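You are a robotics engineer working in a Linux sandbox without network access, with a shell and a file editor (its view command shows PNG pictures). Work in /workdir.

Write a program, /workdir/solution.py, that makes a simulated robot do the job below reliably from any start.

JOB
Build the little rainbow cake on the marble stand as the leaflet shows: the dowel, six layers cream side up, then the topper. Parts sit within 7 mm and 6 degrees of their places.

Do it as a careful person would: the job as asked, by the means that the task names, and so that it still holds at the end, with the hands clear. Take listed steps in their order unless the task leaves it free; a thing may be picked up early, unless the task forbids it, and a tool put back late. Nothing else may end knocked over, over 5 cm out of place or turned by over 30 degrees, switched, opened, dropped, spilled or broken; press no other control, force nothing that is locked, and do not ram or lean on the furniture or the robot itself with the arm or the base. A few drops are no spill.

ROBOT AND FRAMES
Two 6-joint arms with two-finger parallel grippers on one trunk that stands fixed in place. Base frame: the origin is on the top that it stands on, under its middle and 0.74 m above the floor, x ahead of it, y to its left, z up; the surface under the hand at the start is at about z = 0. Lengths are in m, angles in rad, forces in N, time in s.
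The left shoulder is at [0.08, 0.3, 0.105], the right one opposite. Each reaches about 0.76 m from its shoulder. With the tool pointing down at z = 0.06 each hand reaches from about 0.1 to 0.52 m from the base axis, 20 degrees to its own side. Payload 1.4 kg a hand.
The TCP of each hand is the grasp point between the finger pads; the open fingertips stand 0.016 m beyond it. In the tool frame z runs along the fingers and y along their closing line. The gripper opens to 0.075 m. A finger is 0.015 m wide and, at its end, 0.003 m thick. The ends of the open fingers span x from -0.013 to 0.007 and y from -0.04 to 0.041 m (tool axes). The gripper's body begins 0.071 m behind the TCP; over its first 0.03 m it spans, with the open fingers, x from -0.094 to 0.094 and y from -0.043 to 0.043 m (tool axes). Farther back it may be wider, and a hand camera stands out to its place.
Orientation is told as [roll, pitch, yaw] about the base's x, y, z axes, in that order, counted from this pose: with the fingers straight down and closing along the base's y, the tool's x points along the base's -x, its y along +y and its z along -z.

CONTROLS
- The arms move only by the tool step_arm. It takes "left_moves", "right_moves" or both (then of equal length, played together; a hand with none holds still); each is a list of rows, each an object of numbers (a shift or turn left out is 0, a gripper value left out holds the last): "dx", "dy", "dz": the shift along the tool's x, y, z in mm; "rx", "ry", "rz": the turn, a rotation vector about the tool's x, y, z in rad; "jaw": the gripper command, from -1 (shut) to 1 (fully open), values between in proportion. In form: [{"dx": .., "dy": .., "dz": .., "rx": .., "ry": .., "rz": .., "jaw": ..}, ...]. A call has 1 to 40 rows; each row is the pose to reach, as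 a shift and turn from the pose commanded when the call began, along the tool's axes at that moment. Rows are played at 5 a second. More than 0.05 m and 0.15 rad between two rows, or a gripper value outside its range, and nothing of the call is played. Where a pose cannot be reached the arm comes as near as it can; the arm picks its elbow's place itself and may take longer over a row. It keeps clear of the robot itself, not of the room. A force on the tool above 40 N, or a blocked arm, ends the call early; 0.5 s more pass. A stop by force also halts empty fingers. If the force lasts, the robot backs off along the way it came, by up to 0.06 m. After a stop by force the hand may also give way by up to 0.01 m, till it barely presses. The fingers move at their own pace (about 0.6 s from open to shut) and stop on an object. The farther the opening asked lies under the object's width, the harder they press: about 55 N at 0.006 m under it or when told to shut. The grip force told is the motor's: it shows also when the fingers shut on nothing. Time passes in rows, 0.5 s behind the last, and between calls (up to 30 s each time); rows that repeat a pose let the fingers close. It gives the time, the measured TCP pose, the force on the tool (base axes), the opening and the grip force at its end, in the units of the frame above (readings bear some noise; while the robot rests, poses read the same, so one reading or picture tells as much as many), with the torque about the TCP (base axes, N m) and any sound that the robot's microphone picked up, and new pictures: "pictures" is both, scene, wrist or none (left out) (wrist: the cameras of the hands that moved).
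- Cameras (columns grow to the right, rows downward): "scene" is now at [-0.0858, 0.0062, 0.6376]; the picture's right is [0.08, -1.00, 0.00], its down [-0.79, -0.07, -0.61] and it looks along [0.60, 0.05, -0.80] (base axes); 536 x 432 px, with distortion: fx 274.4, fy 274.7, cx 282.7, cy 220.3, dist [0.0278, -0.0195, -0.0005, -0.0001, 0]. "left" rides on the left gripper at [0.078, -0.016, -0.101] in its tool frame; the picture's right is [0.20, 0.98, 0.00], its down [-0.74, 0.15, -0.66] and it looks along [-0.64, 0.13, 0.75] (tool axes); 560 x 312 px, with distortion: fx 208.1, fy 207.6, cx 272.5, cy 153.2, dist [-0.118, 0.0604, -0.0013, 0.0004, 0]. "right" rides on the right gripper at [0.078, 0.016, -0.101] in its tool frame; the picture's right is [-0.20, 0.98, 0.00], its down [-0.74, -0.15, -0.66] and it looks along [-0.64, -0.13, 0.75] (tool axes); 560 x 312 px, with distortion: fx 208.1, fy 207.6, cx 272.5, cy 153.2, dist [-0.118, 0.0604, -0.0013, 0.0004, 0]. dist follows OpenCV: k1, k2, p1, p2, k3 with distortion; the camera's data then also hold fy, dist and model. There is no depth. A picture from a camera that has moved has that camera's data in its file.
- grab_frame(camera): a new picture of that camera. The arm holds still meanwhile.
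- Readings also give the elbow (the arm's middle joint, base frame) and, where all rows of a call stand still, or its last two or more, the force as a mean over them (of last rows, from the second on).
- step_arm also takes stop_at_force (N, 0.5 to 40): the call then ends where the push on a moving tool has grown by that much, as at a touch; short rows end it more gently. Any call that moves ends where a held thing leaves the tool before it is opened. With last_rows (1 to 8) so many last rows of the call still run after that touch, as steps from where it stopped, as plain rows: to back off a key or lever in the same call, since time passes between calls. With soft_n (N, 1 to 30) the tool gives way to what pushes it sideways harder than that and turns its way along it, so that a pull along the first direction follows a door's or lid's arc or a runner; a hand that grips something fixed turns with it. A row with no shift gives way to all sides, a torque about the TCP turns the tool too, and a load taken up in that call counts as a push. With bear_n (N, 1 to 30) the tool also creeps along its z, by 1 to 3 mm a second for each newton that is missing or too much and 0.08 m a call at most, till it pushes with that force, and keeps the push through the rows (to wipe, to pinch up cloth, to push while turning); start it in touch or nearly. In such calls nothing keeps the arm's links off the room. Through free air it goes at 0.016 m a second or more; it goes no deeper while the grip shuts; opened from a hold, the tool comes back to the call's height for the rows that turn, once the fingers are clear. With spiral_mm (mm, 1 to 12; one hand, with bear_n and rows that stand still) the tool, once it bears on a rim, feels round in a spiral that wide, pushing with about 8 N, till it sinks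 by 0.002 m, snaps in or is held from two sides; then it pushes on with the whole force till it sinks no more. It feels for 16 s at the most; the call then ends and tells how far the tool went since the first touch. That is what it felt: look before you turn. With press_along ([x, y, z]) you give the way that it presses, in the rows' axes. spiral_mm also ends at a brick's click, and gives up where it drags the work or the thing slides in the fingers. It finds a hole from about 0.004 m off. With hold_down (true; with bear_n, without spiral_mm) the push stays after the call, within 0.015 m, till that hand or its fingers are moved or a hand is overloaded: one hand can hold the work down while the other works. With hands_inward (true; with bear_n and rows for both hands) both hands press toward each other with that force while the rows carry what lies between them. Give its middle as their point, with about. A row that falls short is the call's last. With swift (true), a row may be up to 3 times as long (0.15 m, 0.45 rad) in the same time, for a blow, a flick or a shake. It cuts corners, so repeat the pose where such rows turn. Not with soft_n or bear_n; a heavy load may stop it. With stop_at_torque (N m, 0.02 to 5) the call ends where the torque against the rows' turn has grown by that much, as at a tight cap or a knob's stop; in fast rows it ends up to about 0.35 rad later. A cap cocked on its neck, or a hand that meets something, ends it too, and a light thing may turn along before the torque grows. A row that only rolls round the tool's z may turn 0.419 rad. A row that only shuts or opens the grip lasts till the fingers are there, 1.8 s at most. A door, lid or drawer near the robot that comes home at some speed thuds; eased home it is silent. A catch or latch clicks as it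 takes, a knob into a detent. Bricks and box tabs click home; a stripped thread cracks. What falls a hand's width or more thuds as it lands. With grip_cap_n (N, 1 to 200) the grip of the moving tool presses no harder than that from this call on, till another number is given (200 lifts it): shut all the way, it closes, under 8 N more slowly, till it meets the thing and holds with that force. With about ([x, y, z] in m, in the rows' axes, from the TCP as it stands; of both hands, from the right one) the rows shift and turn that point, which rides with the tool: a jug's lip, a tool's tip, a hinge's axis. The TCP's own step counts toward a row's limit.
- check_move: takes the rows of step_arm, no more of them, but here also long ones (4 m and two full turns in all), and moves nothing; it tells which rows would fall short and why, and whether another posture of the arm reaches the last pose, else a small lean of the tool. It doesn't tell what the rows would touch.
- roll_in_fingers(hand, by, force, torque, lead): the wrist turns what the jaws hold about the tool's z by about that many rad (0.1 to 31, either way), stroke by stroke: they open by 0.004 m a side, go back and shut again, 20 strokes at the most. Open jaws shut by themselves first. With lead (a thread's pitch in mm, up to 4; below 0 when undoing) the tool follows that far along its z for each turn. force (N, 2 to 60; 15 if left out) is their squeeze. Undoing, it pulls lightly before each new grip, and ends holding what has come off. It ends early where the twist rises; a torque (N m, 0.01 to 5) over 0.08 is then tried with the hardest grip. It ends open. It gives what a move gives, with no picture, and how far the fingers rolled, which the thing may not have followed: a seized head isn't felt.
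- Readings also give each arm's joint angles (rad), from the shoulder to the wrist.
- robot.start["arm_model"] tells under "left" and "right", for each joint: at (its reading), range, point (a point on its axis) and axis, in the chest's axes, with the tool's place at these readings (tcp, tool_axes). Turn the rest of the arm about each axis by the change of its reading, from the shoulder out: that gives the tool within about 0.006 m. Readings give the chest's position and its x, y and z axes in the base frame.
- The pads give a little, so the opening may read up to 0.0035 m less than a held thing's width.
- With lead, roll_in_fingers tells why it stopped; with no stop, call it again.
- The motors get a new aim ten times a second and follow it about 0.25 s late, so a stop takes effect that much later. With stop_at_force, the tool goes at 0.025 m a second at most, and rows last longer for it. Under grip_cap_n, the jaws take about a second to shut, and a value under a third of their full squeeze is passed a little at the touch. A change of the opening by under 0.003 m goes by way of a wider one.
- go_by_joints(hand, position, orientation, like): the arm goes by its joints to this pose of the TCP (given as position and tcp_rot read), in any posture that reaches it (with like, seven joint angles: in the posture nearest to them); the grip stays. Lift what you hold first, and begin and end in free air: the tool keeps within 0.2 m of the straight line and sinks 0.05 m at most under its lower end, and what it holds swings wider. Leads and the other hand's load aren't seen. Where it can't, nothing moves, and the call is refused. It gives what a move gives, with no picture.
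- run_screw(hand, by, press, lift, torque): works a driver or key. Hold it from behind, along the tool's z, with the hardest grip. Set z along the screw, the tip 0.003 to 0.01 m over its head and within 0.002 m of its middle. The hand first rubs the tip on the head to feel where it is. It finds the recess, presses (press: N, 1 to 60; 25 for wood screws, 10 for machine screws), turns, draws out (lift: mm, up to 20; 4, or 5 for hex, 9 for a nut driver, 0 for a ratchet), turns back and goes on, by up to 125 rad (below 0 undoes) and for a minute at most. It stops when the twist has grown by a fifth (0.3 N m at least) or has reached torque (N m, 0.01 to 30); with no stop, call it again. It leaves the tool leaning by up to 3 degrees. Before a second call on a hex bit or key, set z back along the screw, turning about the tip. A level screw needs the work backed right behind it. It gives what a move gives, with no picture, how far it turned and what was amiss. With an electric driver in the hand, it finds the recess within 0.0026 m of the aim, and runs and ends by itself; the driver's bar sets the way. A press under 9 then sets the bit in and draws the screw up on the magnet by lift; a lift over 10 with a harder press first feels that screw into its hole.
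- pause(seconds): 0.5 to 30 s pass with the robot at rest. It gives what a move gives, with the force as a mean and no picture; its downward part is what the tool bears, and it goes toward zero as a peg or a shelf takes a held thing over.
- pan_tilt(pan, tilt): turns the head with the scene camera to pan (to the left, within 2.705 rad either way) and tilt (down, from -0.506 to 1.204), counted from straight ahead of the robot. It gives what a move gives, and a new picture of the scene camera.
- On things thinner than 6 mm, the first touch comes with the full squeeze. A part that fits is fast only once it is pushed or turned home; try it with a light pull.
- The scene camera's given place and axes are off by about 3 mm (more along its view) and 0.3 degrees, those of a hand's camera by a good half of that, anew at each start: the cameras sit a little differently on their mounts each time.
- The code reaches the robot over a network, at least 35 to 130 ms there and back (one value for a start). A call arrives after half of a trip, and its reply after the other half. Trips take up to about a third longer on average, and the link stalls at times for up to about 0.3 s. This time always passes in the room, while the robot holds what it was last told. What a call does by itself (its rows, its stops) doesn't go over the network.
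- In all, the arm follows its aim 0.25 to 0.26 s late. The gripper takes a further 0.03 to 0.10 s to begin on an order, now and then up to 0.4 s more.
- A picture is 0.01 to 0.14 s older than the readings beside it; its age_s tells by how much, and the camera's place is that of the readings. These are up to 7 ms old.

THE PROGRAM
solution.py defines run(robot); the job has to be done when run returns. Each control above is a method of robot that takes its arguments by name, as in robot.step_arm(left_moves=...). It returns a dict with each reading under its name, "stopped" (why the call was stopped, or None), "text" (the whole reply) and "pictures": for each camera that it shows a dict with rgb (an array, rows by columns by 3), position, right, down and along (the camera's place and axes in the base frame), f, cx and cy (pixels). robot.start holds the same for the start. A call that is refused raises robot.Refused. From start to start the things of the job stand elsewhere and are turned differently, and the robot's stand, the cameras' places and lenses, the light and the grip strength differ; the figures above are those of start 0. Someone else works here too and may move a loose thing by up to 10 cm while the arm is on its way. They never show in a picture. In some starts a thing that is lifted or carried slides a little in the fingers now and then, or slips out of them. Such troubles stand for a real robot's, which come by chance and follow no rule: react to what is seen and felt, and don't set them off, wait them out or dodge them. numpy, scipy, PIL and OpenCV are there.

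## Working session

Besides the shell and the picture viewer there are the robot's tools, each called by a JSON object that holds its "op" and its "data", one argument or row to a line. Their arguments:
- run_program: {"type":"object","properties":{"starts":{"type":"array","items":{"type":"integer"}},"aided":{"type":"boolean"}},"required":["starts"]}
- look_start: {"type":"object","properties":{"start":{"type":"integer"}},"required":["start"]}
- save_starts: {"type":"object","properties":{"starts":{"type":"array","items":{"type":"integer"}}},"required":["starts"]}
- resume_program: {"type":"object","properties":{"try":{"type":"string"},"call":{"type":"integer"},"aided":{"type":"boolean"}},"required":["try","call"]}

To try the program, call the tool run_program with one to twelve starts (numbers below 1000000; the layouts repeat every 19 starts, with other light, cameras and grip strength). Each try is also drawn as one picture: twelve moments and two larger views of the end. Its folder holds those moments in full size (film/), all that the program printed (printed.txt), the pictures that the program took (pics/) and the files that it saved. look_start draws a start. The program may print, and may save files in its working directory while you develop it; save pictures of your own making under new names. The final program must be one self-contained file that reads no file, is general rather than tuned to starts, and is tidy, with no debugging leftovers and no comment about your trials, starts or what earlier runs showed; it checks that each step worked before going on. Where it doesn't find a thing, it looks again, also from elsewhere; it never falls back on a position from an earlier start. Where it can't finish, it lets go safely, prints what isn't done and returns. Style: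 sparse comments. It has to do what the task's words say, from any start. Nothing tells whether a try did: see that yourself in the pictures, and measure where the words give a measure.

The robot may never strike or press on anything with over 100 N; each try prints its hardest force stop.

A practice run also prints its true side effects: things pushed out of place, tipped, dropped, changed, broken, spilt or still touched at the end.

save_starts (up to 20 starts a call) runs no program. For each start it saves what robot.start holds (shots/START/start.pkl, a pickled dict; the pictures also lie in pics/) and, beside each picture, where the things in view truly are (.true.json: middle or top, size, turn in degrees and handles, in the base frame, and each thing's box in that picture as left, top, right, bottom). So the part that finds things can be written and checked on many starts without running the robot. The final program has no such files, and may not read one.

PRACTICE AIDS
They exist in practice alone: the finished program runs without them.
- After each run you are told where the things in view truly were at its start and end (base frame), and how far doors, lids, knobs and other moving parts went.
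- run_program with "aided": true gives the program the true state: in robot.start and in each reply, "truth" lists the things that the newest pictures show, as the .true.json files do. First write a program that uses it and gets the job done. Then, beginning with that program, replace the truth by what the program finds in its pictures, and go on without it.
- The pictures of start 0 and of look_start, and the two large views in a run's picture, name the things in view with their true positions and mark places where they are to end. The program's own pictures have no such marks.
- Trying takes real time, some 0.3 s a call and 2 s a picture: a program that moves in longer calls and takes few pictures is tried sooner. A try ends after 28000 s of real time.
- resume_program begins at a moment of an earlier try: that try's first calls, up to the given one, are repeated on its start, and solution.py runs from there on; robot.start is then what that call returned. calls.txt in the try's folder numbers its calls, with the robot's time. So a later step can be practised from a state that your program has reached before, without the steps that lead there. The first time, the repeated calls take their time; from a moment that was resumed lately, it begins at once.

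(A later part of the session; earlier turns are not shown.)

```bash
cd /workdir && cat src/kin.py src/solid.py src/cam.py src/arm.py
```

```text
import itertools

import cv2
import numpy as np
from scipy import ndimage
from scipy.optimize import least_squares
from scipy.spatial import cKDTree
from scipy.spatial.transform import Rotation

AHEAD, LEFT, UP = np.eye(3)
TOOL_DOWN = np.diag([-1.0, 1.0, -1.0])
MOVING = [0, 1, 3, 4, 5, 6]


def norm(v):
    return np.sqrt(np.einsum("...i,...i", v, v))


def unit(v):
    return v / norm(v)[..., None]


def along(axis, amount):
    return np.asarray(amount, float)[..., None] * axis


def across(ray):
    return unit(np.cross(ray, UP))


def rot(v):
    v = np.asarray(v, float)
    angle = norm(v)[..., None, None] + 1e-12
    K = v[..., [[0, 2, 1], [2, 0, 0], [1, 0, 0]]] * [[0, -1, 1], [1, 0, -1], [-1, 1, 0]] / angle
    return np.eye(3) + np.sin(angle) * K + (1 - np.cos(angle)) * K @ K


def turn(axis, angle):
    return rot(along(axis, angle))


def rotvec(R):
    return Rotation.from_matrix(R).as_rotvec()


def swing(a, b):
    """The shortest turn that takes direction a to b."""
    axis = np.cross(a, b) + 1e-12 * AHEAD
    return turn(unit(axis), np.arctan2(norm(axis), a @ b))


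def angle_about(axis, a, b):
    flat = (a * b).sum(-1) - (a * axis).sum(-1) * (b * axis).sum(-1)
    return np.arctan2((np.cross(a, b) * axis).sum(-1), flat)


def times(R, v):
    return np.einsum("...ij,...j->...i", R, v)


def pose(R=np.eye(3), p=(0, 0, 0)):
    T = np.zeros(np.broadcast_shapes(R.shape[:-2], np.shape(p)[:-1]) + (4, 4))
    T[..., :3, :3], T[..., :3, 3], T[..., 3, 3] = R, p, 1
    return T


def inv(T):
    back = np.swapaxes(T[..., :3, :3], -1, -2)
    return pose(back, -times(back, T[..., :3, 3]))


def apply(T, points):
    """Points moved by a pose, or by each of a stack of poses."""
    if T.ndim == 2 or np.ndim(points) == 1:
        return times(T[..., :3, :3], points) + T[..., :3, 3]
    return points @ np.swapaxes(T[..., :3, :3], -1, -2) + T[..., None, :3, 3]


def shifted(T, d):
    return pose(T[..., :3, :3], T[..., :3, 3] + d)


def circle(n, whole=2 * np.pi):
    return np.arange(n) * whole / n


def ring(radius, z, n):
    a = circle(n)
    return np.stack([radius * np.cos(a), radius * np.sin(a), np.full(n, z)], 1)


def grid(*values):
    return np.array(list(itertools.product(*values))).T


def tipped(toward, tilt, spin):
    return turn(UP, toward) @ turn(LEFT, tilt) @ turn(UP, spin)


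def tool_axes(heading, lean):
    """Fingers down, their tips swung out by lean toward the heading."""
    return turn(UP, heading) @ turn(-LEFT, lean) @ TOOL_DOWN


def reached(q):
    return np.isfinite(q).all(-1)


class Chain:
    """A turning foot, three parallel hinges and two wrist axes that cross."""

    def __init__(self, model, chest):
        self.at = np.array(model["at"])[MOVING]
        self.low, self.high = np.array(model["range"])[MOVING].T
        self.points = apply(chest, np.array(model["point"])[MOVING])
        self.axes = unit(np.array(model["axis"])[MOVING] @ chest[:3, :3].T)
        self.tool = chest @ pose(rot(rotvec(np.array(model["tool_axes"]).T)), model["tcp"])
        self.foot = self.points[0]
        self.points[4] += self.axes[4] * ((self.points[5] - self.points[4]) @ self.axes[4])

    def frames(self, q):
        turns = turn(self.axes, q - self.at)
        steps = pose(turns, self.points - times(turns, self.points))
        for i in range(1, 6):
            steps[..., i, :, :] = steps[..., i - 1, :, :] @ steps[..., i, :, :]
        R = steps[..., :3, :3]
        return steps[..., 5, :, :] @ self.tool, times(R, self.points) + steps[..., :3, 3], times(R, self.axes)

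    def fk(self, q):
        return self.frames(q)[0]

    def jacobian(self, q):
        T, points, axes = self.frames(q)
        return T, np.vstack([np.cross(axes, T[:3, 3] - points).T, axes.T])

    def bearing(self, p):
        return angle_about(UP, AHEAD, p - self.foot)

    def ik(self, goal):
        """Joint angles for the goal, limits aside; NaN where it is too far."""
        _, shoulder, elbow, wrist, cross, _ = self.points
        spin, hinge, _, _, side, roll = self.axes
        moved = goal @ inv(self.tool)
        heading = angle_about(spin, cross - self.foot, apply(moved, cross) - self.foot)
        moved = pose(turn(spin, -heading), self.foot) @ shifted(moved, -self.foot)
        new_roll = moved[..., :3, :3] @ roll
        new_side = unit(np.cross(hinge, new_roll)) * np.sign(np.cross(hinge, roll) @ side)
        pitch = angle_about(hinge, side, new_side)
        span = apply(moved, cross) - turn(hinge, pitch) @ (cross - wrist) - shoulder
        upper, fore = elbow - shoulder, wrist - elbow
        cosine = (norm(span) ** 2 - upper @ upper - fore @ fore) / (2 * norm(upper) * norm(fore))
        bend = np.arccos(np.where(np.abs(cosine) < 1, cosine, np.nan)) - angle_about(hinge, upper, fore)
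        lift = angle_about(hinge, upper + turn(hinge, bend) @ fore, span)
        return self.at + np.stack([heading, lift, bend, pitch - lift - bend,
                                   angle_about(new_side, turn(hinge, pitch) @ roll, new_roll),
                                   angle_about(new_roll, new_side, moved[..., :3, :3] @ side)], -1)


def outside(gaps):
    return norm(np.maximum(gaps, 0)) + np.minimum(gaps.max(-1), 0)


class Box:
    def __init__(self, T, half):
        self.back, self.half = inv(T), half
        self.hull = apply(T, grid(*[(-1, 1)] * 3).T * half)

    def distance(self, points):
        return outside(np.abs(apply(self.back, points)) - self.half)

    def hides(self, eye, points):
        """Whether the lines of sight to the points pass through the face at -x, or close by it."""
        eye, points = apply(self.back, eye), apply(self.back, points)
        share = (eye[0] + self.half[0]) / (eye[0] - points[..., :1] + 1e-9)
        return ((np.abs(share - 0.5) < 0.5) & (np.abs(eye + share * (points - eye)) - 0.01 < self.half)).all(-1)


class Cylinder:
    def __init__(self, T, radius, height):
        self.back, self.half = inv(T @ pose(p=height / 2 * UP)), (radius, height / 2)
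        self.hull = apply(T, np.vstack([ring(radius, 0, 16), ring(radius, height, 16)]))

    def distance(self, points):
        local = apply(self.back, points)
        return outside(np.stack([norm(local[..., :2]), np.abs(local[..., 2])], -1) - self.half)


def blur(image, sigma):
    return cv2.GaussianBlur(image, (0, 0), sigma, borderType=cv2.BORDER_REPLICATE)


def saturation(rgb):
    return (rgb.max(-1) - rgb.min(-1)) / (rgb.max(-1) + 10)


def plainness(rgb):
    return np.clip((0.36 - saturation(rgb)) / 0.14, 0, 1)


def balanced(rgb):
    """The picture with its pale, plain areas brought to one tint and brightness."""
    some, tint = blur(rgb, 1.5)[::4, ::4], [1.04, 1.0, 0.96]
    white = np.percentile(some.min(-1), 90) + 1
    plain = some[(saturation(some) < 0.22) & (some.min(-1) > 0.6 * white)]
    cast = np.median(np.vstack([plain / plain.mean(-1, keepdims=True), [tint] * 500]), 0)
    return rgb * (tint / cast * np.clip(170 / white, 0.8, 1.4)).astype(np.float32)


class View:
    """One picture with its lens; T is the camera's pose in the base frame. Nothing is sought behind the screen."""

    def __init__(self, picture):
        self.rgb = balanced(np.asarray(picture["rgb"], np.float32))
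        self.h, self.w = self.rgb.shape[:2]
        self.f = np.array([picture["f"], picture.get("fy", picture["f"])])
        self.c = np.array([picture["cx"], picture["cy"]])
        self.dist = np.array(picture.get("dist", np.zeros(5)), float)
        axes = np.array([picture["right"], picture["down"], picture["along"]]).T
        self.told = pose(Rotation.from_matrix(axes).as_matrix(), picture["position"])
        self.T, self.arm, self.screen = self.told, None, None
        self.robot = self.dark_masses()

    def dark_masses(self):
        """Mask of the robot's black parts."""
        smooth = blur(self.rgb, 0.8)
        high, low = smooth.max(-1), smooth.min(-1)
        dark = ((high < 0.5 * np.percentile(low, 90)) & (high - low < 0.2 * high + 4)).astype(np.uint8)
        _, labels, stats, _ = cv2.connectedComponentsWithStats(cv2.morphologyEx(dark, cv2.MORPH_OPEN, np.ones((3, 3))))
        large = stats[:, cv2.CC_STAT_AREA] > 700
        large[0] = False
        return cv2.dilate(large[labels].astype(np.uint8), np.ones((5, 5))) > 0

    def pixels(self, local):
        x, y = np.moveaxis(np.clip(local[..., :2] / np.maximum(local[..., 2:], 1e-3), -3, 3), -1, 0)
        k1, k2, p1, p2, k3 = self.dist
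        r2 = x * x + y * y
        k = 1 + r2 * (k1 + r2 * (k2 + r2 * k3))
        u = x * k + 2 * p1 * x * y + p2 * (r2 + 2 * x * x)
        v = y * k + p1 * (r2 + 2 * y * y) + 2 * p2 * x * y
        return np.stack([u, v], -1) * self.f + self.c

    def project(self, points):
        return self.pixels(apply(inv(self.T), points))

    def rays(self, uv):
        """Unit rays in the camera's axes."""
        uv = np.asarray(uv, float)
        K = np.array([[self.f[0], 0, self.c[0]], [0, self.f[1], self.c[1]], [0, 0, 1]])
        xy = cv2.undistortPoints(uv.reshape(-1, 1, 2), K, self.dist).reshape(uv.shape)
        return unit(np.concatenate([xy, np.ones(uv.shape[:-1] + (1,))], -1))

    def at_height(self, uv, z):
        d = self.rays(uv) @ self.T[:3, :3].T
        return self.T[:3, 3] + d * (z - self.T[2, 3]) / d[..., 2:]

    def inside(self, uv, margin=0):
        return np.all((uv >= margin) & (uv <= np.array([self.w, self.h]) - 1 - margin), -1)


def sample(view, points, image=None):
    uv = view.project(points).astype(np.float32)
    flat = uv.reshape(len(uv), -1, 2)
    image = view.rgb if image is None else image
    values = cv2.remap(image, flat[..., 0], flat[..., 1], cv2.INTER_LINEAR, borderMode=cv2.BORDER_REPLICATE)
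    return values.reshape(uv.shape[:-1] + image.shape[2:])


# One finger's outline in the tool's axes, y counted from its pad.
TIP_BACK, TIP_PAD, TIP_OUT = (-0.0065, 0, 0.016), (0.0063, 0, 0.016), (0.0063, 0.0027, 0.016)
WAIST, SHOULDER, BACK = (0.0068, 0.0071, -0.0114), (0.0069, 0.0232, -0.05), (-0.0463, 0, -0.04)
ROOT_PAD, ROOT_OUT, ROOT_BACK = (0.007, 0, -0.071), (0.007, 0.025, -0.071), (-0.068, 0, -0.071)
WIDE, NARROW, PALM = 0.075, 0.004, -0.066
# The command's lead at which each joint breaks free; the signs keep the tool's own swing small.
STICTION = np.array([0.012, 0.024, -0.027, 0.026, 0.022, 0.016])
WEIGHTS = np.array([0, 0, 11, 7, 2.5, 4, 8])
LEVERS = (np.triu(np.tile(WEIGHTS, (7, 1))) - np.diag(np.cumsum(WEIGHTS[::-1])[::-1]))[:6]
ERROR_MEAN = np.r_[np.zeros(18), [-0.004, -0.001, -0.001, -0.004, -0.004, -0.005], np.zeros(6)]
ERROR_SPREAD = np.repeat([0.05, 0.05, 0.02, 0.02, 0.008, 0.008, 0.002, 0.002, 0.001, 0.004], 3)


def on_finger(points, opening, side):
    return (np.array(points) + [0, opening / 2, 0]) * [1, side, 1]


def hand_points():
    """Points on the shut hand's surface in the tool's axes, and how each moves as it opens."""
    edges = [(TIP_BACK, ROOT_BACK), (TIP_PAD, ROOT_PAD), (TIP_OUT, WAIST), (WAIST, SHOULDER), (SHOULDER, ROOT_OUT),
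             ((-0.0065, 0.0027, 0.016), (-0.075, 0.022, -0.071)), (ROOT_OUT, (-0.075, 0.022, -0.071))]
    finger = np.vstack([np.linspace(a, b, 1 + int(norm(np.subtract(a, b)) / 0.016), False) for a, b in edges])
    body = grid(np.linspace(-0.094, 0.007, 5), np.linspace(-0.045, 0.045, 4), (-0.07, -0.1)).T
    wrist = np.vstack([ring(0.04, z, 8) - [0.044, 0, 0] for z in (-0.13, -0.165, -0.2)])
    camera = np.vstack([grid((0.07, 0.097), (-0.03, 0, 0.03), (-0.09, -0.125)).T, grid((0.03, 0.05), [0], [-0.105]).T])
    points = np.vstack([finger, finger * [1, -1, 1], body, wrist, camera])
    return points, along(LEFT, np.repeat([0.5, -0.5, 0], [len(finger), len(finger), len(points) - 2 * len(finger)]))


HAND, HAND_OPENS = hand_points()
HAND_CORNERS = np.vstack([grid([0.097], (-0.03, 0.03), (-0.09, -0.125)).T, grid((-0.094, 0.007), (-0.045, 0.045), [-0.07]).T])
HAND_OUTLINE = np.vstack([HAND_CORNERS, (0.097, 0, -0.09), *(on_finger([TIP_OUT, SHOULDER, BACK], WIDE, side) for side in (1, -1))])


class Arm:
    """One arm. Joint angles are as read; tool() and solve() add the errors that the pictures have shown."""

    def __init__(self, side, start):
        chest = pose(np.array(start["chest axes"]).T, start["chest position"])
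        self.side, self.chain = side, Chain(start["arm_model"][side], chest)
        self.errors, self.aim, self.load, self.whim = ERROR_MEAN.copy(), None, np.zeros((0, 3)), 0.0
        foot = pose(p=self.chain.foot * [1, 1, 0])
        self.base = [Box(foot, [0.047, 0.11, 0.06]), Cylinder(shifted(foot, 0.008 * AHEAD), 0.058, 0.11)]
        self.shoulder = Cylinder(shifted(foot, 0.008 * AHEAD), 0.053, 0.16)
        self.read(start)
        self.lens = View(start["pictures"][side])
        self.told_mount = self.mount = inv(self.chain.fk(self.q)) @ self.lens.told
        self.droop = np.array([0.002, 0.002, 0.006, 0, 0, 0.001])

    def read(self, reply):
        axes = Rotation.from_euler("xyz", reply[self.side + "_tcp_rot"]).as_matrix() @ TOOL_DOWN
        self.q = self.chain.ik(pose(axes, reply[self.side + "_position"]))
        self.opening = reply[self.side + "_opening"]
        self.lag = np.zeros(6) if self.aim is None else np.clip((self.aim - self.q) / np.abs(0.6 * STICTION), -1, 1)

    def terms(self, q, lag=0.0):
        """How zero offset, gain, sag and backlash add to the joint angles."""
        T, points, axes = self.chain.frames(q)
        masses = np.concatenate([points, apply(T, [-0.035, 0, -0.09])[..., None, :]], -2)
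        torque = (np.cross(UP, LEVERS @ masses) * axes).sum(-1)
        return np.stack(np.broadcast_arrays(1.0, q - self.chain.at, torque, lag), -2)

    def slack(self, terms):
        return (terms * self.errors[:24].reshape(4, 6)).sum(-2)

    def twist(self):
        return pose(rot(self.errors[27:]), self.errors[24:27])

    def tool(self, q=None):
        q, lag = (self.q, self.lag) if q is None else (q, 0.0)
        return self.chain.fk(q + self.slack(self.terms(q, lag))) @ self.twist()

    def solve(self, T, margin=0.07):
        """Joint angles for a pose or a stack of them; NaN where they are out of reach."""
        q = true = self.chain.ik(T @ inv(self.twist()))
        for _ in range(3):
            q = true - self.slack(self.terms(q))
        return np.where(self.leeway(q).min(-1, keepdims=True) > margin, q, np.nan)

    def own_room(self, q):
        """How far the hand keeps from the arm's own base and upper link."""
        T, joints, _ = self.chain.frames(q)
        link = norm(np.linspace(joints[..., 1, :], joints[..., 2, :], 6) - apply(T, self.mount[:3, 3])).min(0) - 0.064
        return np.min([link, *(solid.distance(apply(T, HAND_OUTLINE)).min(-1) for solid in self.base)], 0)

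    def leeway(self, q):
        joints = np.minimum(q - np.maximum(self.chain.low, [-1.6, -1.3, 0.3, -2, 0.25, -3]),
                            np.minimum(self.chain.high, [2.0, 2, 2.8, 2, 2.9, 3]) - q)
        return np.concatenate([joints, self.own_room(q)[..., None] / 0.085], -1)

    def strain(self, q):
        """How awkward a posture is; whim turns the wrist's favourite one."""
        tight = np.maximum(1 - self.leeway(q) / [0.3, 0.3, 0.6, 0.3, 0.3, 0.3, 0.3], 0)
        strain = tight ** 2 @ [1, 1, 1, 1, 1, 1, 3] + 0.6 * (q[..., 4] - np.pi / 2 - self.whim) ** 2 + 0.2 * (q[..., 5] - 2 * self.whim) ** 2
        return np.where(np.isnan(strain), np.inf, strain)

    def body(self, q, opening=None):
        """Points on the hand, the links and the load, in the base frame."""
        T, joints = self.tool(q), self.chain.frames(q)[1]
        spine = np.concatenate([np.linspace(joints[..., i, :], joints[..., i + 1, :], 5, axis=-2) for i in (1, 2)], -2)
        links = (spine[..., None, :] + 0.04 * np.vstack([np.eye(3), -np.eye(3)])).reshape(q.shape[:-1] + (60, 3))
        hand = HAND + np.multiply.outer(self.opening if opening is None else opening, HAND_OPENS)
        return np.concatenate([apply(T, hand), links, apply(T, self.load)], -2)

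    def own_mask(self, opening):
        mask = np.zeros((self.lens.h, self.lens.w), np.uint8)
        pieces = [[TIP_BACK, TIP_PAD, TIP_OUT, WAIST, ROOT_PAD, ROOT_BACK], [WAIST, SHOULDER, ROOT_OUT, ROOT_PAD, BACK]]
        pieces = [on_finger(p, opening, side) for p in pieces for side in (1, -1)]
        for piece in pieces + [grid((0.007, -0.07), (-0.05, 0.05), (PALM, -0.1)).T]:
            corners = self.lens.pixels(apply(inv(self.mount), piece)).round().astype(np.int32)
            cv2.fillConvexPoly(mask, cv2.convexHull(corners), 1)
        return cv2.dilate(mask, np.ones((5, 5))) > 0

    def view(self, picture):
        view = View(picture)
        self.q = self.chain.ik(view.told @ inv(self.told_mount))
        view.arm, view.q, view.lag, view.opening = self, self.q, self.lag, self.opening
        view.T = self.tool() @ self.mount
        view.robot |= self.own_mask(self.opening)
        return view

    def find_mount(self, views):
        """Shift the camera on its mount till the fingers' edges lie where the pictures show them."""
        edges = [(BACK, TIP_BACK, 6), (TIP_PAD, TIP_OUT, 2), (TIP_OUT, WAIST, 3), (WAIST, SHOULDER, 5)]
        points, ahead = [], []
        for side in (1, -1):
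            for a, b, n in edges:
                a, b = on_finger([a, b], views[0].opening, side)
                points.extend(np.linspace(a, b, n + 2)[1:-1])
                ahead.extend([unit(b - a) * side * 1e-4] * n)

        def drawn(shift, offset=0):
            return self.lens.pixels(apply(inv(shifted(self.told_mount, shift * 1e-3)), np.add(points, offset)))

        shift = np.zeros(3)
        for reach in (9, 4):
            uv = drawn(shift)
            normal = unit(drawn(shift, ahead) - uv)[:, ::-1] * [1, -1]
            steps = np.arange(-reach, reach, 0.25)
            u, v = np.moveaxis(uv[:, None] + steps[:, None] * normal[:, None], -1, 0).astype(np.float32)
            profile = np.mean([cv2.remap(view.rgb.max(-1), u, v, cv2.INTER_LINEAR) for view in views], 0)
            seen = uv + steps[ndimage.gaussian_filter1d(profile, 3, order=1).argmax(1), None] * normal
            shift = least_squares(lambda s: np.r_[((drawn(s) - seen) * normal).sum(1) / 0.4, s / 1.5], shift,
                                  loss="soft_l1").x
        self.mount = shifted(self.told_mount, shift * 1e-3)


class Calibration:
    """Fits both arms' errors and the places of landmarks to all that the hand cameras have seen."""

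    def __init__(self, arms):
        self.arms, self.sightings = arms, []
        self.mean, self.spread = np.tile(ERROR_MEAN, 2), np.tile(ERROR_SPREAD, 2)
        self.x = self.mean.copy()

    def landmark(self, p, spread):
        self.mean, self.spread, self.x = np.r_[self.mean, p], np.r_[self.spread, spread], np.r_[self.x, p]
        return slice(len(self.x) - 3, len(self.x))

    def add(self, view, marks):
        """marks: (landmark, place as the view shows it, whether its size told its distance)."""
        if marks:
            marks = [(mark, apply(inv(view.T), p), ranged) for mark, p, ranged in marks]
            self.sightings.append((view.arm, view.q, view.arm.terms(view.q, view.lag), marks))

    def solve(self, tolerances=(20, 8, 4, 4)):
        for tolerance in tolerances:
            H = np.diag(self.spread ** -2)
            g = H @ (self.mean - self.x)
            for arm, q, terms, marks in self.sightings:
                T, joints = arm.chain.jacobian(q + arm.slack(terms))
                camera, first = T @ arm.twist() @ arm.mount, 30 * self.arms.index(arm)
                effects = np.c_[np.tile(joints, 4) * terms.ravel(), np.kron(np.eye(2), T[:3, :3])]
                J, miss, play = np.zeros((3 * len(marks), len(self.x))), [], []
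                for rows, (mark, local, ranged) in zip(np.split(J, len(marks)), marks):
                    far, ray = norm(local), unit(camera[:3, :3] @ local)
                    depth = np.outer(ray, ray)
                    W = (np.eye(3) - depth) / (0.002 * far) + ranged * depth / (0.025 * far ** 2 + 0.005 * far)
                    p = apply(camera, local if ranged else unit(local) * norm(self.x[mark] - camera[:3, 3]))
                    W /= np.sqrt(1 + (norm(W @ (self.x[mark] - p)) / tolerance) ** 2)
                    moved = W @ np.c_[np.eye(3), np.cross(p - T[:3, 3], np.eye(3))]
                    rows[:, first:first + 30], rows[:, mark] = moved @ effects, -W
                    miss.extend(W @ (self.x[mark] - p))
                    play.extend(moved @ joints * 0.0015)
                weighted = J.T @ np.linalg.inv(np.eye(len(J)) + np.dot(play, np.transpose(play)))
                H, g = H + weighted @ J, g + weighted @ miss
            self.x = self.x + np.linalg.solve(H, g)
            self.arms[0].errors, self.arms[1].errors = self.x[:30], self.x[30:60]


class Trouble(Exception):
    """A step did not work."""


class Rig:
    """Plays joint paths through step_arm and keeps track of what was commanded."""

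    def __init__(self, robot):
        self.robot, self.screen = robot, None
        self.arms = [Arm(side, robot.start) for side in ("left", "right")]

    def other(self, arm):
        return self.arms[1 - self.arms.index(arm)]

    def call(self, control, **arguments):
        try:
            reply = getattr(self.robot, control)(**arguments)
        except self.robot.Refused as refusal:
            raise Trouble(f"refused: {refusal}") from refusal
        for arm in self.arms:
            arm.read(reply)
        return reply

    def anchor(self, arm, q):
        """Command an absolute pose, so that the rows that follow have a known origin."""
        arm.aim = np.clip(q, arm.chain.low + 0.01, arm.chain.high - 0.01)
        T = arm.chain.fk(arm.aim)
        angles = Rotation.from_matrix(T[:3, :3] @ TOOL_DOWN).as_euler("xyz")
        self.call("go_by_joints", hand=arm.side, position=T[:3, 3].tolist(), orientation=angles.tolist(),
                  like=np.insert(arm.aim, 2, 0).tolist())

    def play(self, paths, opening=None):
        """Follow a path for each arm; the fingers go to the opening over the last rows."""
        if any(np.isnan(path).any() for path in paths.values()):
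            raise Trouble("a move is out of reach")
        count = max(len(path) for path in paths.values())
        for first in range(0, count, 40):
            moves, before, numbers = {}, [arm.aim for arm in paths], range(first, min(first + 40, count))
            for arm, path in paths.items():
                path = np.take(path, numbers, 0, mode="clip")
                steps, arm.aim = inv(arm.chain.fk(arm.aim)) @ arm.chain.fk(path), path[-1]
                rows = np.c_[steps[:, :3, 3] * 1000, rotvec(steps[:, :3, :3])].tolist()
                for number, row in zip(numbers, rows):
                    row += [] if opening is None or number < count - 4 else [float(2 * opening / WIDE - 1)]
                moves[arm.side + "_moves"] = [dict(zip(("dx", "dy", "dz", "rx", "ry", "rz", "jaw"), row)) for row in rows]
            try:
                reply = self.call("step_arm", **moves)
            except Trouble:
                for arm, aim in zip(paths, before):
                    arm.aim = aim
                raise
            if reply["stopped"] or "out of reach" in reply["text"]:
                for arm in self.arms:
                    arm.aim = arm.q
                raise Trouble(reply["stopped"] or "a move fell short")

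    def move(self, arm, *paths, opening=None):
        self.play({arm: np.vstack(paths)}, opening)

    def settle(self, arm, *paths):
        """Follow the paths, then let a dying swing leave the joints at their end despite friction."""
        rows = np.vstack(paths)
        aim = rows[-1] - arm.droop
        self.move(arm, rows[:-1] - arm.droop, shaken([aim] * 18, 1.25, 0.45), aim)
        arm.droop += 0.4 * np.clip(np.nan_to_num(arm.solve(arm.tool(), -1) - rows[-1]), -0.006, 0.006)

    def glide(self, arm, goal, step=0.008):
        """Go straight toward the goal, as far as the arm reaches."""
        rows = line(arm, arm.tool(), goal, step)
        rows = rows[np.logical_and.accumulate(reached(rows))]
        if len(rows):
            self.move(arm, shaken(rows))

    def grip(self, arm, opening):
        self.move(arm, [arm.aim] * 2, opening=opening)

    def look(self, arm):
        view = arm.view(self.robot.grab_frame(camera=arm.side)["pictures"][arm.side])
        view.screen = self.screen
        return view

    def overlook(self, pan):
        return View(self.call("pan_tilt", pan=pan, tilt=0.95)["pictures"]["scene"])


def spaced(arm, corners, step=0.035, angle=0.11):
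    """Joint rows through these corners, no farther apart than a row may be."""
    rows = []
    for a, b in zip(corners, corners[1:]):
        poses = arm.chain.fk(np.linspace(a, b, 9))
        moves = inv(poses[:-1]) @ poses[1:]
        most = max(norm(moves[:, :3, 3]).max() / step, norm(rotvec(moves[:, :3, :3])).max() / angle)
        rows.extend(np.linspace(a, b, int(np.ceil(8 * most - 0.02)) + 1)[1:])
    return np.array(rows[:-1] + [corners[-1]])


def line(arm, start, goal, step=0.008):
    """Joint rows that carry the tool straight from one pose to another."""
    shift, twist = goal[:3, 3] - start[:3, 3], rotvec(goal[:3, :3] @ start[:3, :3].T)
    parts = np.linspace(0, 1, 2 + int(max(norm(shift) / step, norm(twist) / 0.03)))[1:]
    return arm.solve(pose(turn(twist, parts) @ start[:3, :3], start[:3, 3] + along(shift, parts)), 0.03)


def shaken(rows, first=1.0, last=1.0):
    """The same rows with a swing laid over them that keeps the joints from sticking."""
    sides = (-1) ** (np.arange(len(rows)) // 2)
    return np.vstack([rows + along(STICTION, np.linspace(first, last, len(rows)) * sides), rows[-1]])
```

```bash
cd /workdir && cat src/room.py src/parts.py src/plan.py
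```

```text
def apart(points, others):
    return np.minimum(cKDTree(others.reshape(-1, 3)).query(points, distance_upper_bound=0.1)[0].min(-1), 0.1)


class Room:
    """The board, the stand and the other solids on the table, by name."""

    def __init__(self, rig):
        self.rig, self.board, self.stand = rig, None, None
        self.things = {"trunk": Cylinder(np.eye(4), 0.035, 0.7), "trunk foot": Cylinder(np.eye(4), 0.058, 0.08)}

    def height(self, points):
        return np.minimum(points[..., 2], self.board.distance(points))

    def distance(self, arm, points, skip=()):
        other = self.rig.other(arm)
        solids = [solid for name, solid in self.things.items() if name not in skip] + [*other.base, other.shoulder]
        return np.min([solid.distance(points) for solid in solids], 0)

    def off_board(self, p):
        return outside(np.abs(apply(self.board.back, p))[..., :2] - BOARD_HALF[:2])

    def landing(self, view, p, height):
        """Where the line of sight to p is that high over the stand, the board or the table."""
        uv = view.project(p)
        p = view.at_height(uv, STAND_TOP + height)
        if self.stand is not None and norm((p - self.stand)[:2]) < STAND_R:
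            return p
        outward = self.off_board(view.at_height(uv, BOARD + height))
        return view.at_height(uv, height + BOARD * np.clip(1 - outward / 0.035, 0, 1))

    def rested(self, view, shape, found):
        """The same fit, moved along the line of sight till the thing rests on what is under it."""
        middle = apply(found.T, shape.middle)
        height = middle[2] - apply(found.T, shape.hull)[:, 2].min()
        return Fit(shifted(found.T, self.landing(view, middle, height) - middle), found.match)

    def room_for(self, arm, q, opening, others):
        body = arm.body(q, opening)
        return np.minimum(np.minimum(self.distance(arm, body), self.height(body)).min(-1), apart(body, others) - 0.013)

    def raised(self, arm, q, z, inward):
        T = arm.tool(q)
        out, side, _ = turn(UP, arm.chain.bearing(T[:3, 3])).T
        p = T[:3, 3] + max(z - T[2, 3], 0) * UP - inward * out
        found = arm.solve(pose(turn(-side, np.arange(0, 1.0, 0.12)) @ T[:3, :3], p), 0.03)
        return found[reached(found)][0] if reached(found).any() else q

    def route(self, arm, goal, opening, wanted=0.028):
        """The shortest way to the goal that keeps clear, and by how much it fails to."""
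        ends, other = np.array([arm.aim, goal]), self.rig.other(arm)
        others = other.body(other.q)
        places, rooms = arm.tool(ends)[:, :3, 3], self.room_for(arm, ends, opening, others)
        detours = [[self.raised(arm, q, z, inward) for inward in (0, 0.06, 0.13)] for z in (0, 0.09, 0.13, 0.17, 0.21, 0.26)
                   for q in ends]
        ways = [[arm.aim, a, b, goal] for leaving, coming in zip(detours[::2], detours[1::2]) for a in leaving for b in coming]
        lengths = norm(np.diff(arm.chain.fk(np.array(ways))[..., :3, 3], axis=1)).sum(1)
        best = None, np.inf
        for i in np.argsort(lengths):
            rows = spaced(arm, ways[i], 0.015, 0.1)
            gone = norm(arm.tool(rows)[:, None, :3, 3] - places)
            need = np.minimum(wanted, (rooms - 0.004 + 0.22 * gone).min(1))
            lack = max((need - self.room_for(arm, rows, opening, others)).max(), -3 * arm.own_room(rows).min())
            if lack < best[1]:
                best = spaced(arm, ways[i]), lack
            if lack <= 0:
                break
        return best

    def viewpoint(self, arm, target, points, busy, beside, slope):
        """Joint angles at which this hand's camera sees the points round a target from the side, clear of the busy arm."""
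        around, far, rise, pan, dip = grid(np.linspace(-0.8, 0.8, 9), (0.19, 0.215, 0.24, 0.28), slope + np.array([-0.12, 0, 0.12]),
                                           np.linspace(-0.5, 0.5, 5), (0.05, 0.18, 0.3))
        heading = arm.chain.bearing(target) + around
        rays = turn(UP, heading) @ turn(LEFT, rise) @ AHEAD
        R = tool_axes(heading + pan, 0.85 - rise + dip)
        tools = pose(R, target - along(rays, far) - R @ arm.mount[:3, 3])
        q = arm.solve(tools)
        uv = arm.lens.pixels(apply(inv(tools @ arm.mount), target + points))
        free = ndimage.distance_transform_edt(np.pad(~arm.own_mask(NARROW)[1:-1, 1:-1], 1))
        shown = ndimage.map_coordinates(free, [uv[..., 1], uv[..., 0]], order=0).min(-1)
        costs = arm.strain(q) + 15 * far + 4 * (across(rays) @ across(beside)) ** 4 + 25 * (rise - slope) ** 2
        i = np.flatnonzero(reached(q) & (shown > 14))
        room = self.room_for(arm, q[i], NARROW, busy)
        if not (room > 0.008).any():
            return None
        j = np.argmin(costs[i] + (np.maximum(0.04 - room, 0) / 0.01) ** 2)
        log('viewpoint', arm.side, len(i), [float(x[i[j]].round(2)) for x in (around, far, rise, pan, dip)], 'room', mm(room[j]), 'cos', (across(rays[i[j]]) @ across(beside)).round(2))
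        return q[i[j]]


HEADINGS, LEANS = circle(24), np.radians(np.arange(-177, 180, 6))
FALLEN = np.vstack([tipped(0, [0, np.pi], 0), tipped(*grid(circle(12), np.radians([35, 90, 145]), [0]))])


def grasp_poses(heading, lean, level, pad):
    R = tool_axes(heading, lean)
    return pose(R, along(UP, level) - times(R, along(UP, pad)))


class Part:
    """A part of the cake. Its origin is the end that goes first onto or into its place, and its z points up there.

    depth is how far it slides from the mouth of its place to its seat. grasps are tool poses in its own frame,
    each with the width that the fingers have to clear and the grip that they then shut on.
    """
    lift, back_off, plumb, slope, facing, rolling = 0.03, 0.055, 0.08, 0.36, 0.0, 0.0

    def __init__(self, name, number):
        self.name, self.number, self.T = name, number, None
        self.missed, self.empty = [], []

    def lies(self):
        return abs(self.T[2, 2]) < 0.5

    def solid(self):
        return Cylinder(self.T, self.radius, self.height)

    def backed(self, tools, share=1.0):
        return tools @ pose(p=-share * self.back_off * UP)

    def reach_down(self, grasps):
        """How much of the depth the hand can follow."""
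        return np.full(grasps.shape[:-2], self.depth)

    def seat_miss(self, view, mouth):
        """How far from its seat the picture shows the part; None if it isn't there."""
        top = mouth + (self.number == 0) * POLE * UP
        found = find_mouth(view, self.number + 1, top, 0.012)
        return found and found.p - top


class Layer(Part):
    shape, radius, height, middle = LAYER, LAYER_R, LAYER_H, LAYER_H / 2 * UP
    resting, rolling = np.vstack([tipped(0, np.pi / 2, circle(12)), FALLEN[:2]]), 4.0
    heading, lean = grid(HEADINGS, LEANS)
    level = 0.0075 + 0.0035 * np.sign(np.cos(lean))
    grasps = grasp_poses(heading, lean, level, 0.0097)
    widths = grips = np.full(len(lean), 2 * LAYER_R)
    costs = 3 * np.minimum((lean - 0.66) ** 2, 1)

    def __init__(self, name, number):
        super().__init__(name, number)
        self.depth = POLE - (number - 1) * LAYER_H
        self.watched = np.vstack([ring(LAYER_R, 0.045, 6), ring(LAYER_R, -self.depth - 0.005, 6)])

    def reach_down(self, grasps):
        rise = np.maximum(-grasps[..., 2, 2], 0.1)
        return np.minimum(self.depth, (inv(grasps)[..., 2, 3] - PALM - 0.006) / rise)

    def search(self, view, room, hidden):
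        plan = Plan(view, BOARD + LAYER_H, hidden)
        spots = plan.peaks(blur(sponge_hues(self.name)(plan.rgb)[1] * plan.seen, 6), 0.08)
        found = find_layers(view, room).get(self.name) or best_of(self.spot(view, pose(p=p - self.middle)) for p, _ in spots[:3])
        return found and room.rested(view, LAYER, found)

    def spot(self, view, T):
        turns = np.vstack([FALLEN, [T[:3, :3]]])
        guesses = guess_poses(view, LAYER, sponge_hues(self.name), apply(T, self.middle), turns, 0.03, False)
        log('   guesses', [(round(g.match), mm(g.axis)) for g in guesses[:3]])
        return best_of([fit_layer(view, guess.T, (0.01, 0.1)) for guess in guesses[:3] if guess.match > 90], 0.7)

    def track(self, view, T, reach):
        return track_layer(view, self.name, T, reach, (0.004, 0.1), 0.45)


class Dowel(Part):
    shape, radius, height, middle = DOWEL, 0.009, DOWEL_L, DOWEL_L / 2 * UP
    resting = tipped(0, np.pi / 2, circle(12))
    lift, back_off, depth = 0.045, 0.065, SOCKET
    watched = np.vstack([ring(0.025, 0, 6), 0.075 * UP])
    # The fingertips reach past its axis by bite; only the lesser one is to be had while it lies.
    heading, lean, level, bite = grid(HEADINGS, LEANS[np.abs(np.sin(LEANS)) > 0.3], (0.055, 0.07, 0.095), (0.004, 0.01))
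    grasps = grasp_poses(heading, lean, level, TIP_PAD[2] - (bite - TIP_PAD[0] * np.abs(np.cos(lean))) / np.abs(np.sin(lean)))
    widths = grips = np.full(len(lean), 2 * DOWEL_R)
    costs = 2 * np.minimum((lean - 0.62) ** 2, 1) + 30 * np.abs(level - 0.07) + (bite < DOWEL_R)

    def search(self, view, room, hidden):
        found = find_standing_dowel(view, hidden)
        if found:
            room.things["rest"] = Box(find_rest(view, np.r_[found.p[:2], REST_TOP]), REST_HALF)
            return found
        found = self.T is not None and find_lying_dowel(view, hidden)
        return found and room.rested(view, DOWEL, found)

    def spot(self, view, T):
        if self.lies():
            found = trace_dowel(view, T, 0, 0.025, 0.25)
            return Fit(laid_level(view, found.T, T[2, 3]), found.match) if found.match > 0.25 else None
        found = trace_dowel(view, T, REST_TOP - T[2, 3], 0.025, 0.06)
        return Fit(slide_to_foot(view, found.T, REST_TOP), found.match) if found.match > 0.4 else None

    def track(self, view, T, reach):
        return trace_dowel(view, T, 0, reach, 0.15)


class Topper(Part):
    shape, radius, height, middle = TOPPER, CLOUD_R, TOPPER_H, 0.03 * UP
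    resting = np.vstack([tipped(0, *grid([ON_PIN, ON_PIN + 0.28], circle(12))), tipped(0, ON_ARCH, [np.pi / 2, -np.pi / 2])])
    back_off, depth, plumb, slope, facing = 0.072, PIN_L, 0.2, 0.3, 0.6
    watched = np.vstack([ring(LAYER_R, -LAYER_H, 6), ring(CLOUD_R, 0.075, 6)])
    by_arch = grid([0, np.pi], LEANS[(LEANS > -0.8) & (LEANS < 1.6)], [0.055], [ARCH_T], [2 * CLOUD_R, ARCH_T])
    by_cloud = grid(HEADINGS, LEANS, [0.0275], [2 * CLOUD_R], [2 * CLOUD_R])
    heading, lean, level, grips, widths = np.hstack([by_arch, by_cloud])
    grasps = grasp_poses(heading, lean, level, 0.008)
    # With too little lean the cloud hides the pin from the hand's camera.
    spare = lean - np.where(grips > ARCH_T, 0.75, 0.87)
    costs = np.minimum(np.where(spare < 0, 10, 1) * spare ** 2, 3) + 0.3 * (grips > ARCH_T) + 0.5 * (widths == ARCH_T)

    def reach_down(self, grasps):
        tips = apply(grasps, np.array([TIP_BACK, TIP_PAD, (-0.015, 0, 0.004)]))
        return np.minimum(self.depth, tips[..., 2].min(-1))

    def search(self, view, room, hidden):
        return find_topper(view, room, hidden)

    def spot(self, view, T):
        guesses = guess_topper(view, apply(T, TOPPER.middle), 0.03, False, np.vstack([RESTING, [T[:3, :3]]]))
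        log('   guesses', [(round(g.match), mm(g.axis)) for g in guesses[:3]])
        tilt = 0.1 if guesses[0].axis[2] > 0 else 0.005
        return best_of([fit(view, TOPPER, guess.T, (2, 1), (0.01, [tilt, tilt, 0.1])) for guess in guesses[:3] if guess.match > 90], 0.5)

    def track(self, view, T, reach):
        return track_topper(view, T, reach)

    def seat_miss(self, view, mouth):
        seat = mouth - PIN_L * UP
        guess = guess_topper(view, seat + TOPPER.middle, 0.012, False, turn(UP, circle(12, np.pi)))[0]
        found = fit(view, TOPPER, guess.T, (1,), (0.005, 0.05))
        log('   topper', round(guess.match), round(found.match, 2), mm(found.axis))
        if guess.match > 90 and abs(found.axis @ across(seat - view.T[:3, 3])) < 0.12:
            return apply(found.T, self.middle) - seat - self.middle


HOVER, NEAR = 0.038, 0.009
EASY, HARD, HOPELESS, REGRASP = 3.5, 8.0, 50.0, 2.0
ASIDE = np.linspace(-2.4, 2.4, 25)[:, None]
# The room that each point of the hand and the links needs at a grasp: none at the fingertips.
MARGINS = np.r_[np.clip(0.2 * (norm(HAND - 0.016 * UP) - 0.008), 0, 0.012), np.full(60, 0.012)]


def gape(width):
    return np.minimum(width + 0.028, WIDE)


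class Option:
    def __init__(self, cost=np.inf, arm=None, index=None, T=None):
        self.cost, self.arm, self.index, self.T = cost, arm, index, T

    def __lt__(self, other):
        return self.cost < other.cost


class Planner:
    """Chooses grasps and poses for one part by how strained and how cramped they are."""

    def __init__(self, room, part, mouth):
        self.room, self.part, self.mouth = room, part, mouth
        _, some, family = np.unique(np.c_[part.lean, part.level, part.costs], True, True, axis=0)
        self.onward = {}
        for arm in room.rig.arms:
            costs = self.seat_costs(arm, part.grasps[some], part.widths[some])[:, family.ravel()]
            self.onward[arm] = part.costs + (costs + part.facing * np.cos(self.yaws(arm, part.grasps)) ** 2).min(0)

    def clear_costs(self, arm, q, widths, skip=()):
        """q holds some stations for each grasp."""
        body = arm.body(q, gape(widths))[..., :len(MARGINS), :]
        edge = np.where(body[..., 2] < BOARD, self.room.off_board(body), np.inf)
        gaps = np.minimum(self.room.distance(arm, body, (self.part.name, *skip)), edge)
        fits = ((gaps > 0.6 * MARGINS) & (self.room.height(body) > MARGINS)).all((0, -1))
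        return np.where(fits, ((0.014 + MARGINS - gaps).max((0, -1), initial=0) / 0.007) ** 2, np.inf)

    def yaws(self, arm, grasps):
        return arm.chain.bearing(self.mouth) + ASIDE - angle_about(UP, LEFT, grasps[:, :3, 1])

    def seat_costs(self, arm, grasps, widths):
        tools, down = pose(turn(UP, self.yaws(arm, grasps)), self.mouth) @ grasps, self.part.reach_down(grasps)
        seated = shifted(tools, along(-UP, down))
        q = arm.solve(np.array([shifted(tools, HOVER * UP), seated, self.part.backed(seated)]))
        costs = arm.strain(q).max(0) + 0.6 * ASIDE ** 2 + (self.part.depth - down) / 0.015
        i = np.nonzero(np.isfinite(costs))
        costs[i] += 0.2 * self.clear_costs(arm, q[:, i[0], i[1]], widths[i[1]], ("dowel", "cake"))
        return costs

    def seat(self, arm, grasps, widths):
        """The best tool pose for one grasp with the part at the mouth of its place."""
        yaws = self.yaws(arm, grasps)
        costs = self.seat_costs(arm, grasps, widths) + self.part.facing * np.cos(yaws) ** 2
        return Option(costs.min(), arm, 0, pose(turn(UP, yaws.flat[costs.argmin()]), self.mouth) @ grasps[0])

    def stations(self, arm, tools):
        return arm.solve(np.array([tools, self.part.backed(tools, 0.4), self.part.backed(tools), shifted(tools, self.part.lift * UP)]))

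    def reach_costs(self, arm, tools):
        costs = np.full(tools.shape[:-2], np.inf)
        i = apply(tools, HAND_CORNERS)[..., 2].min(-1) > 0.012
        i[i] = arm.leeway(arm.chain.ik(tools[i])).min(-1) > -0.05
        costs[i] = arm.strain(self.stations(arm, tools[i])).max(0)
        return costs

    def best_grasp(self, arm, T, grasps, widths, further):
        best, tools = Option(), T @ grasps
        costs, some = further.copy(), np.isfinite(further)
        costs[some] += self.reach_costs(arm, tools[some])
        for i in np.array_split(np.argsort(costs), 1 + len(costs) // 50):
            i = i[costs[i] < best.cost]
            if len(i):
                total = costs[i] + self.clear_costs(arm, self.stations(arm, tools[i]), widths[i])
                best = min(best, Option(total.min(), arm, i[total.argmin()], T))
        return best

    def free_places(self, arm):
        places = grid(np.arange(0.14, 0.5, 0.02), np.arange(-0.42, 0.43, 0.02), [BOARD]).T
        edge = self.room.off_board(places)
        places[edge > 0, 2] = 0
        room = np.minimum(self.room.distance(arm, places + 0.01 * UP, [self.part.name]), 1.6 * np.abs(edge))
        reach = norm((places - arm.chain.foot)[:, :2])
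        return places[[np.argmax(np.minimum(room, 0.11) - 0.5 * np.abs(reach - wanted)) for wanted in (0.22, 0.33)]]

    def rests(self, arm, turns):
        """Poses in which the part touches the table at a free place."""
        part, turns = self.part, (turn(UP, circle(12))[:, None] @ turns).reshape(-1, 3, 3)
        origins = -np.c_[times(turns, part.middle)[:, :2], (part.shape.hull @ turns[:, 2].T).min(0)]
        return pose(turns, self.free_places(arm)[:, None] + origins).reshape(-1, 4, 4)

    def set_aside(self, arm, hold):
        poses = self.rests(arm, self.part.resting)
        return poses[np.argmin(self.reach_costs(arm, poses @ inv(hold)) + 200 * apply(poses, self.part.middle)[:, 2])]

    def layover(self, arm, grasps, widths, so_far, twice=True):
        """The best of these grasps for laying the part down so that it can be taken up in a better one, and that pose."""
        part, poses = self.part, self.rests(arm, self.part.resting)
        so_far = so_far + REGRASP + part.rolling * (np.abs(poses[:, 2:3, 2]) < 0.5)
        bounds = (so_far + self.reach_costs(arm, poses[:, None] @ grasps)).min(1)
        useful, i = np.flatnonzero(self.onward[arm] < EASY)[::2], np.isfinite(bounds)
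        again = self.onward[arm][useful] + self.reach_costs(arm, poses[i, None] @ part.grasps[useful])
        bounds[i] += again.min(1, initial=EASY)
        best = Option()
        for further in range(1 + twice):
            for k in np.argsort(bounds)[:12] if best.cost > HARD else ():
                if bounds[k] < best.cost:
                    option = self.best_grasp(arm, poses[k], grasps, widths, so_far[k])
                    if option < best:
                        option.cost += min(self.best_way(poses[k], further).cost, HOPELESS)
                    best = min(best, option)
        return best

    def best_way(self, T, layovers, bias=lambda arm: 0):
        part, tools = self.part, T @ self.part.grasps
        best = min(self.best_grasp(arm, T, part.grasps, part.widths, onward + bias(arm)) for arm, onward in self.onward.items())
        for arm in self.onward if layovers and best.cost > EASY else ():
            costs = self.reach_costs(arm, tools) + bias(arm)
            i = np.flatnonzero(costs + REGRASP < best.cost)
            costs = costs[i] + self.clear_costs(arm, self.stations(arm, tools[i]), part.widths[i])
            i, costs = i[costs + REGRASP < best.cost], costs[costs + REGRASP < best.cost]
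            if len(i):
                some = slice(None, None, 1 + len(i) // 120)
                option = self.layover(arm, part.grasps[i[some]], part.widths[i[some]], costs[some], layovers > 1)
                if option < best:
                    best = Option(option.cost, arm, i[some][option.index], option.T)
        return best

    def choose(self, present=None, reluctance=0.0):
        """The arm and the grasp to take the part with; an arm that is present would rather not turn its hand."""
        part = self.part
        gap = self.room.height(apply(part.T, part.shape.hull)).min()
        T = shifted(part.T, -gap * (gap < 0.012) * UP)

        def within(angle, tool):
            return np.einsum("nij,ij->n", (T @ part.grasps)[:, :3, :3], tool[:3, :3]) > 1 + 2 * np.cos(angle)

        def bias(arm):
            crossing = max(-np.sign(arm.chain.foot[1]) * T[1, 3], 0)
            return 4 * crossing + sum(within(0.45, tool) for tool in part.missed) - (arm is present) * reluctance * within(0.245, arm.tool())

        return self.best_way(T, 2, bias)
```

```bash
cd /workdir && grep -h -B2 -A3 "NOTE step_arm" runs/02*/log.txt | grep -i -B2 -A3 "slip\|left the\|leaves\|lost" | cut -c1-260 | head -40; ls runs | tail -15
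```

```text
[174 347s] seat cost 0.34 layover inf
[174 347s] viewpoint right 439 [0.6, 0.19, 0.3, -0.5, 0.18] room 37.7 cos -0.5
[177 360s] NOTE step_arm stopped in row 9 (left hand): the held thing left the tool; the commanded pose is now the measured one ['heard: thud', 'stopped in row 9 (left hand): the held thing left the tool; the commanded pose is now the measured one']
[179 361s] TROUBLE topper stopped in row 9 (left hand): the held thing left the tool; the commanded pose is now the measured one ('TRUE', [503, 397, 26], 55, 171.0)
[179 361s] CHECKPOINT
[182 368s] stock ([340.0, 60.0, 4.0], np.float32(0.76)) (array([0.5225, 0.3425, 0.002 ]), np.float32(1.733422)) ([332.5, 57.5, 42.0], np.float32(0.73))
--
025_start34
025_start36
025_start37
026_start33
027_start33
028_start19
028_start21
028_start23
028_start24
028_start25
028_start26
028_start28
028_start30
028_start33
028_start35
```

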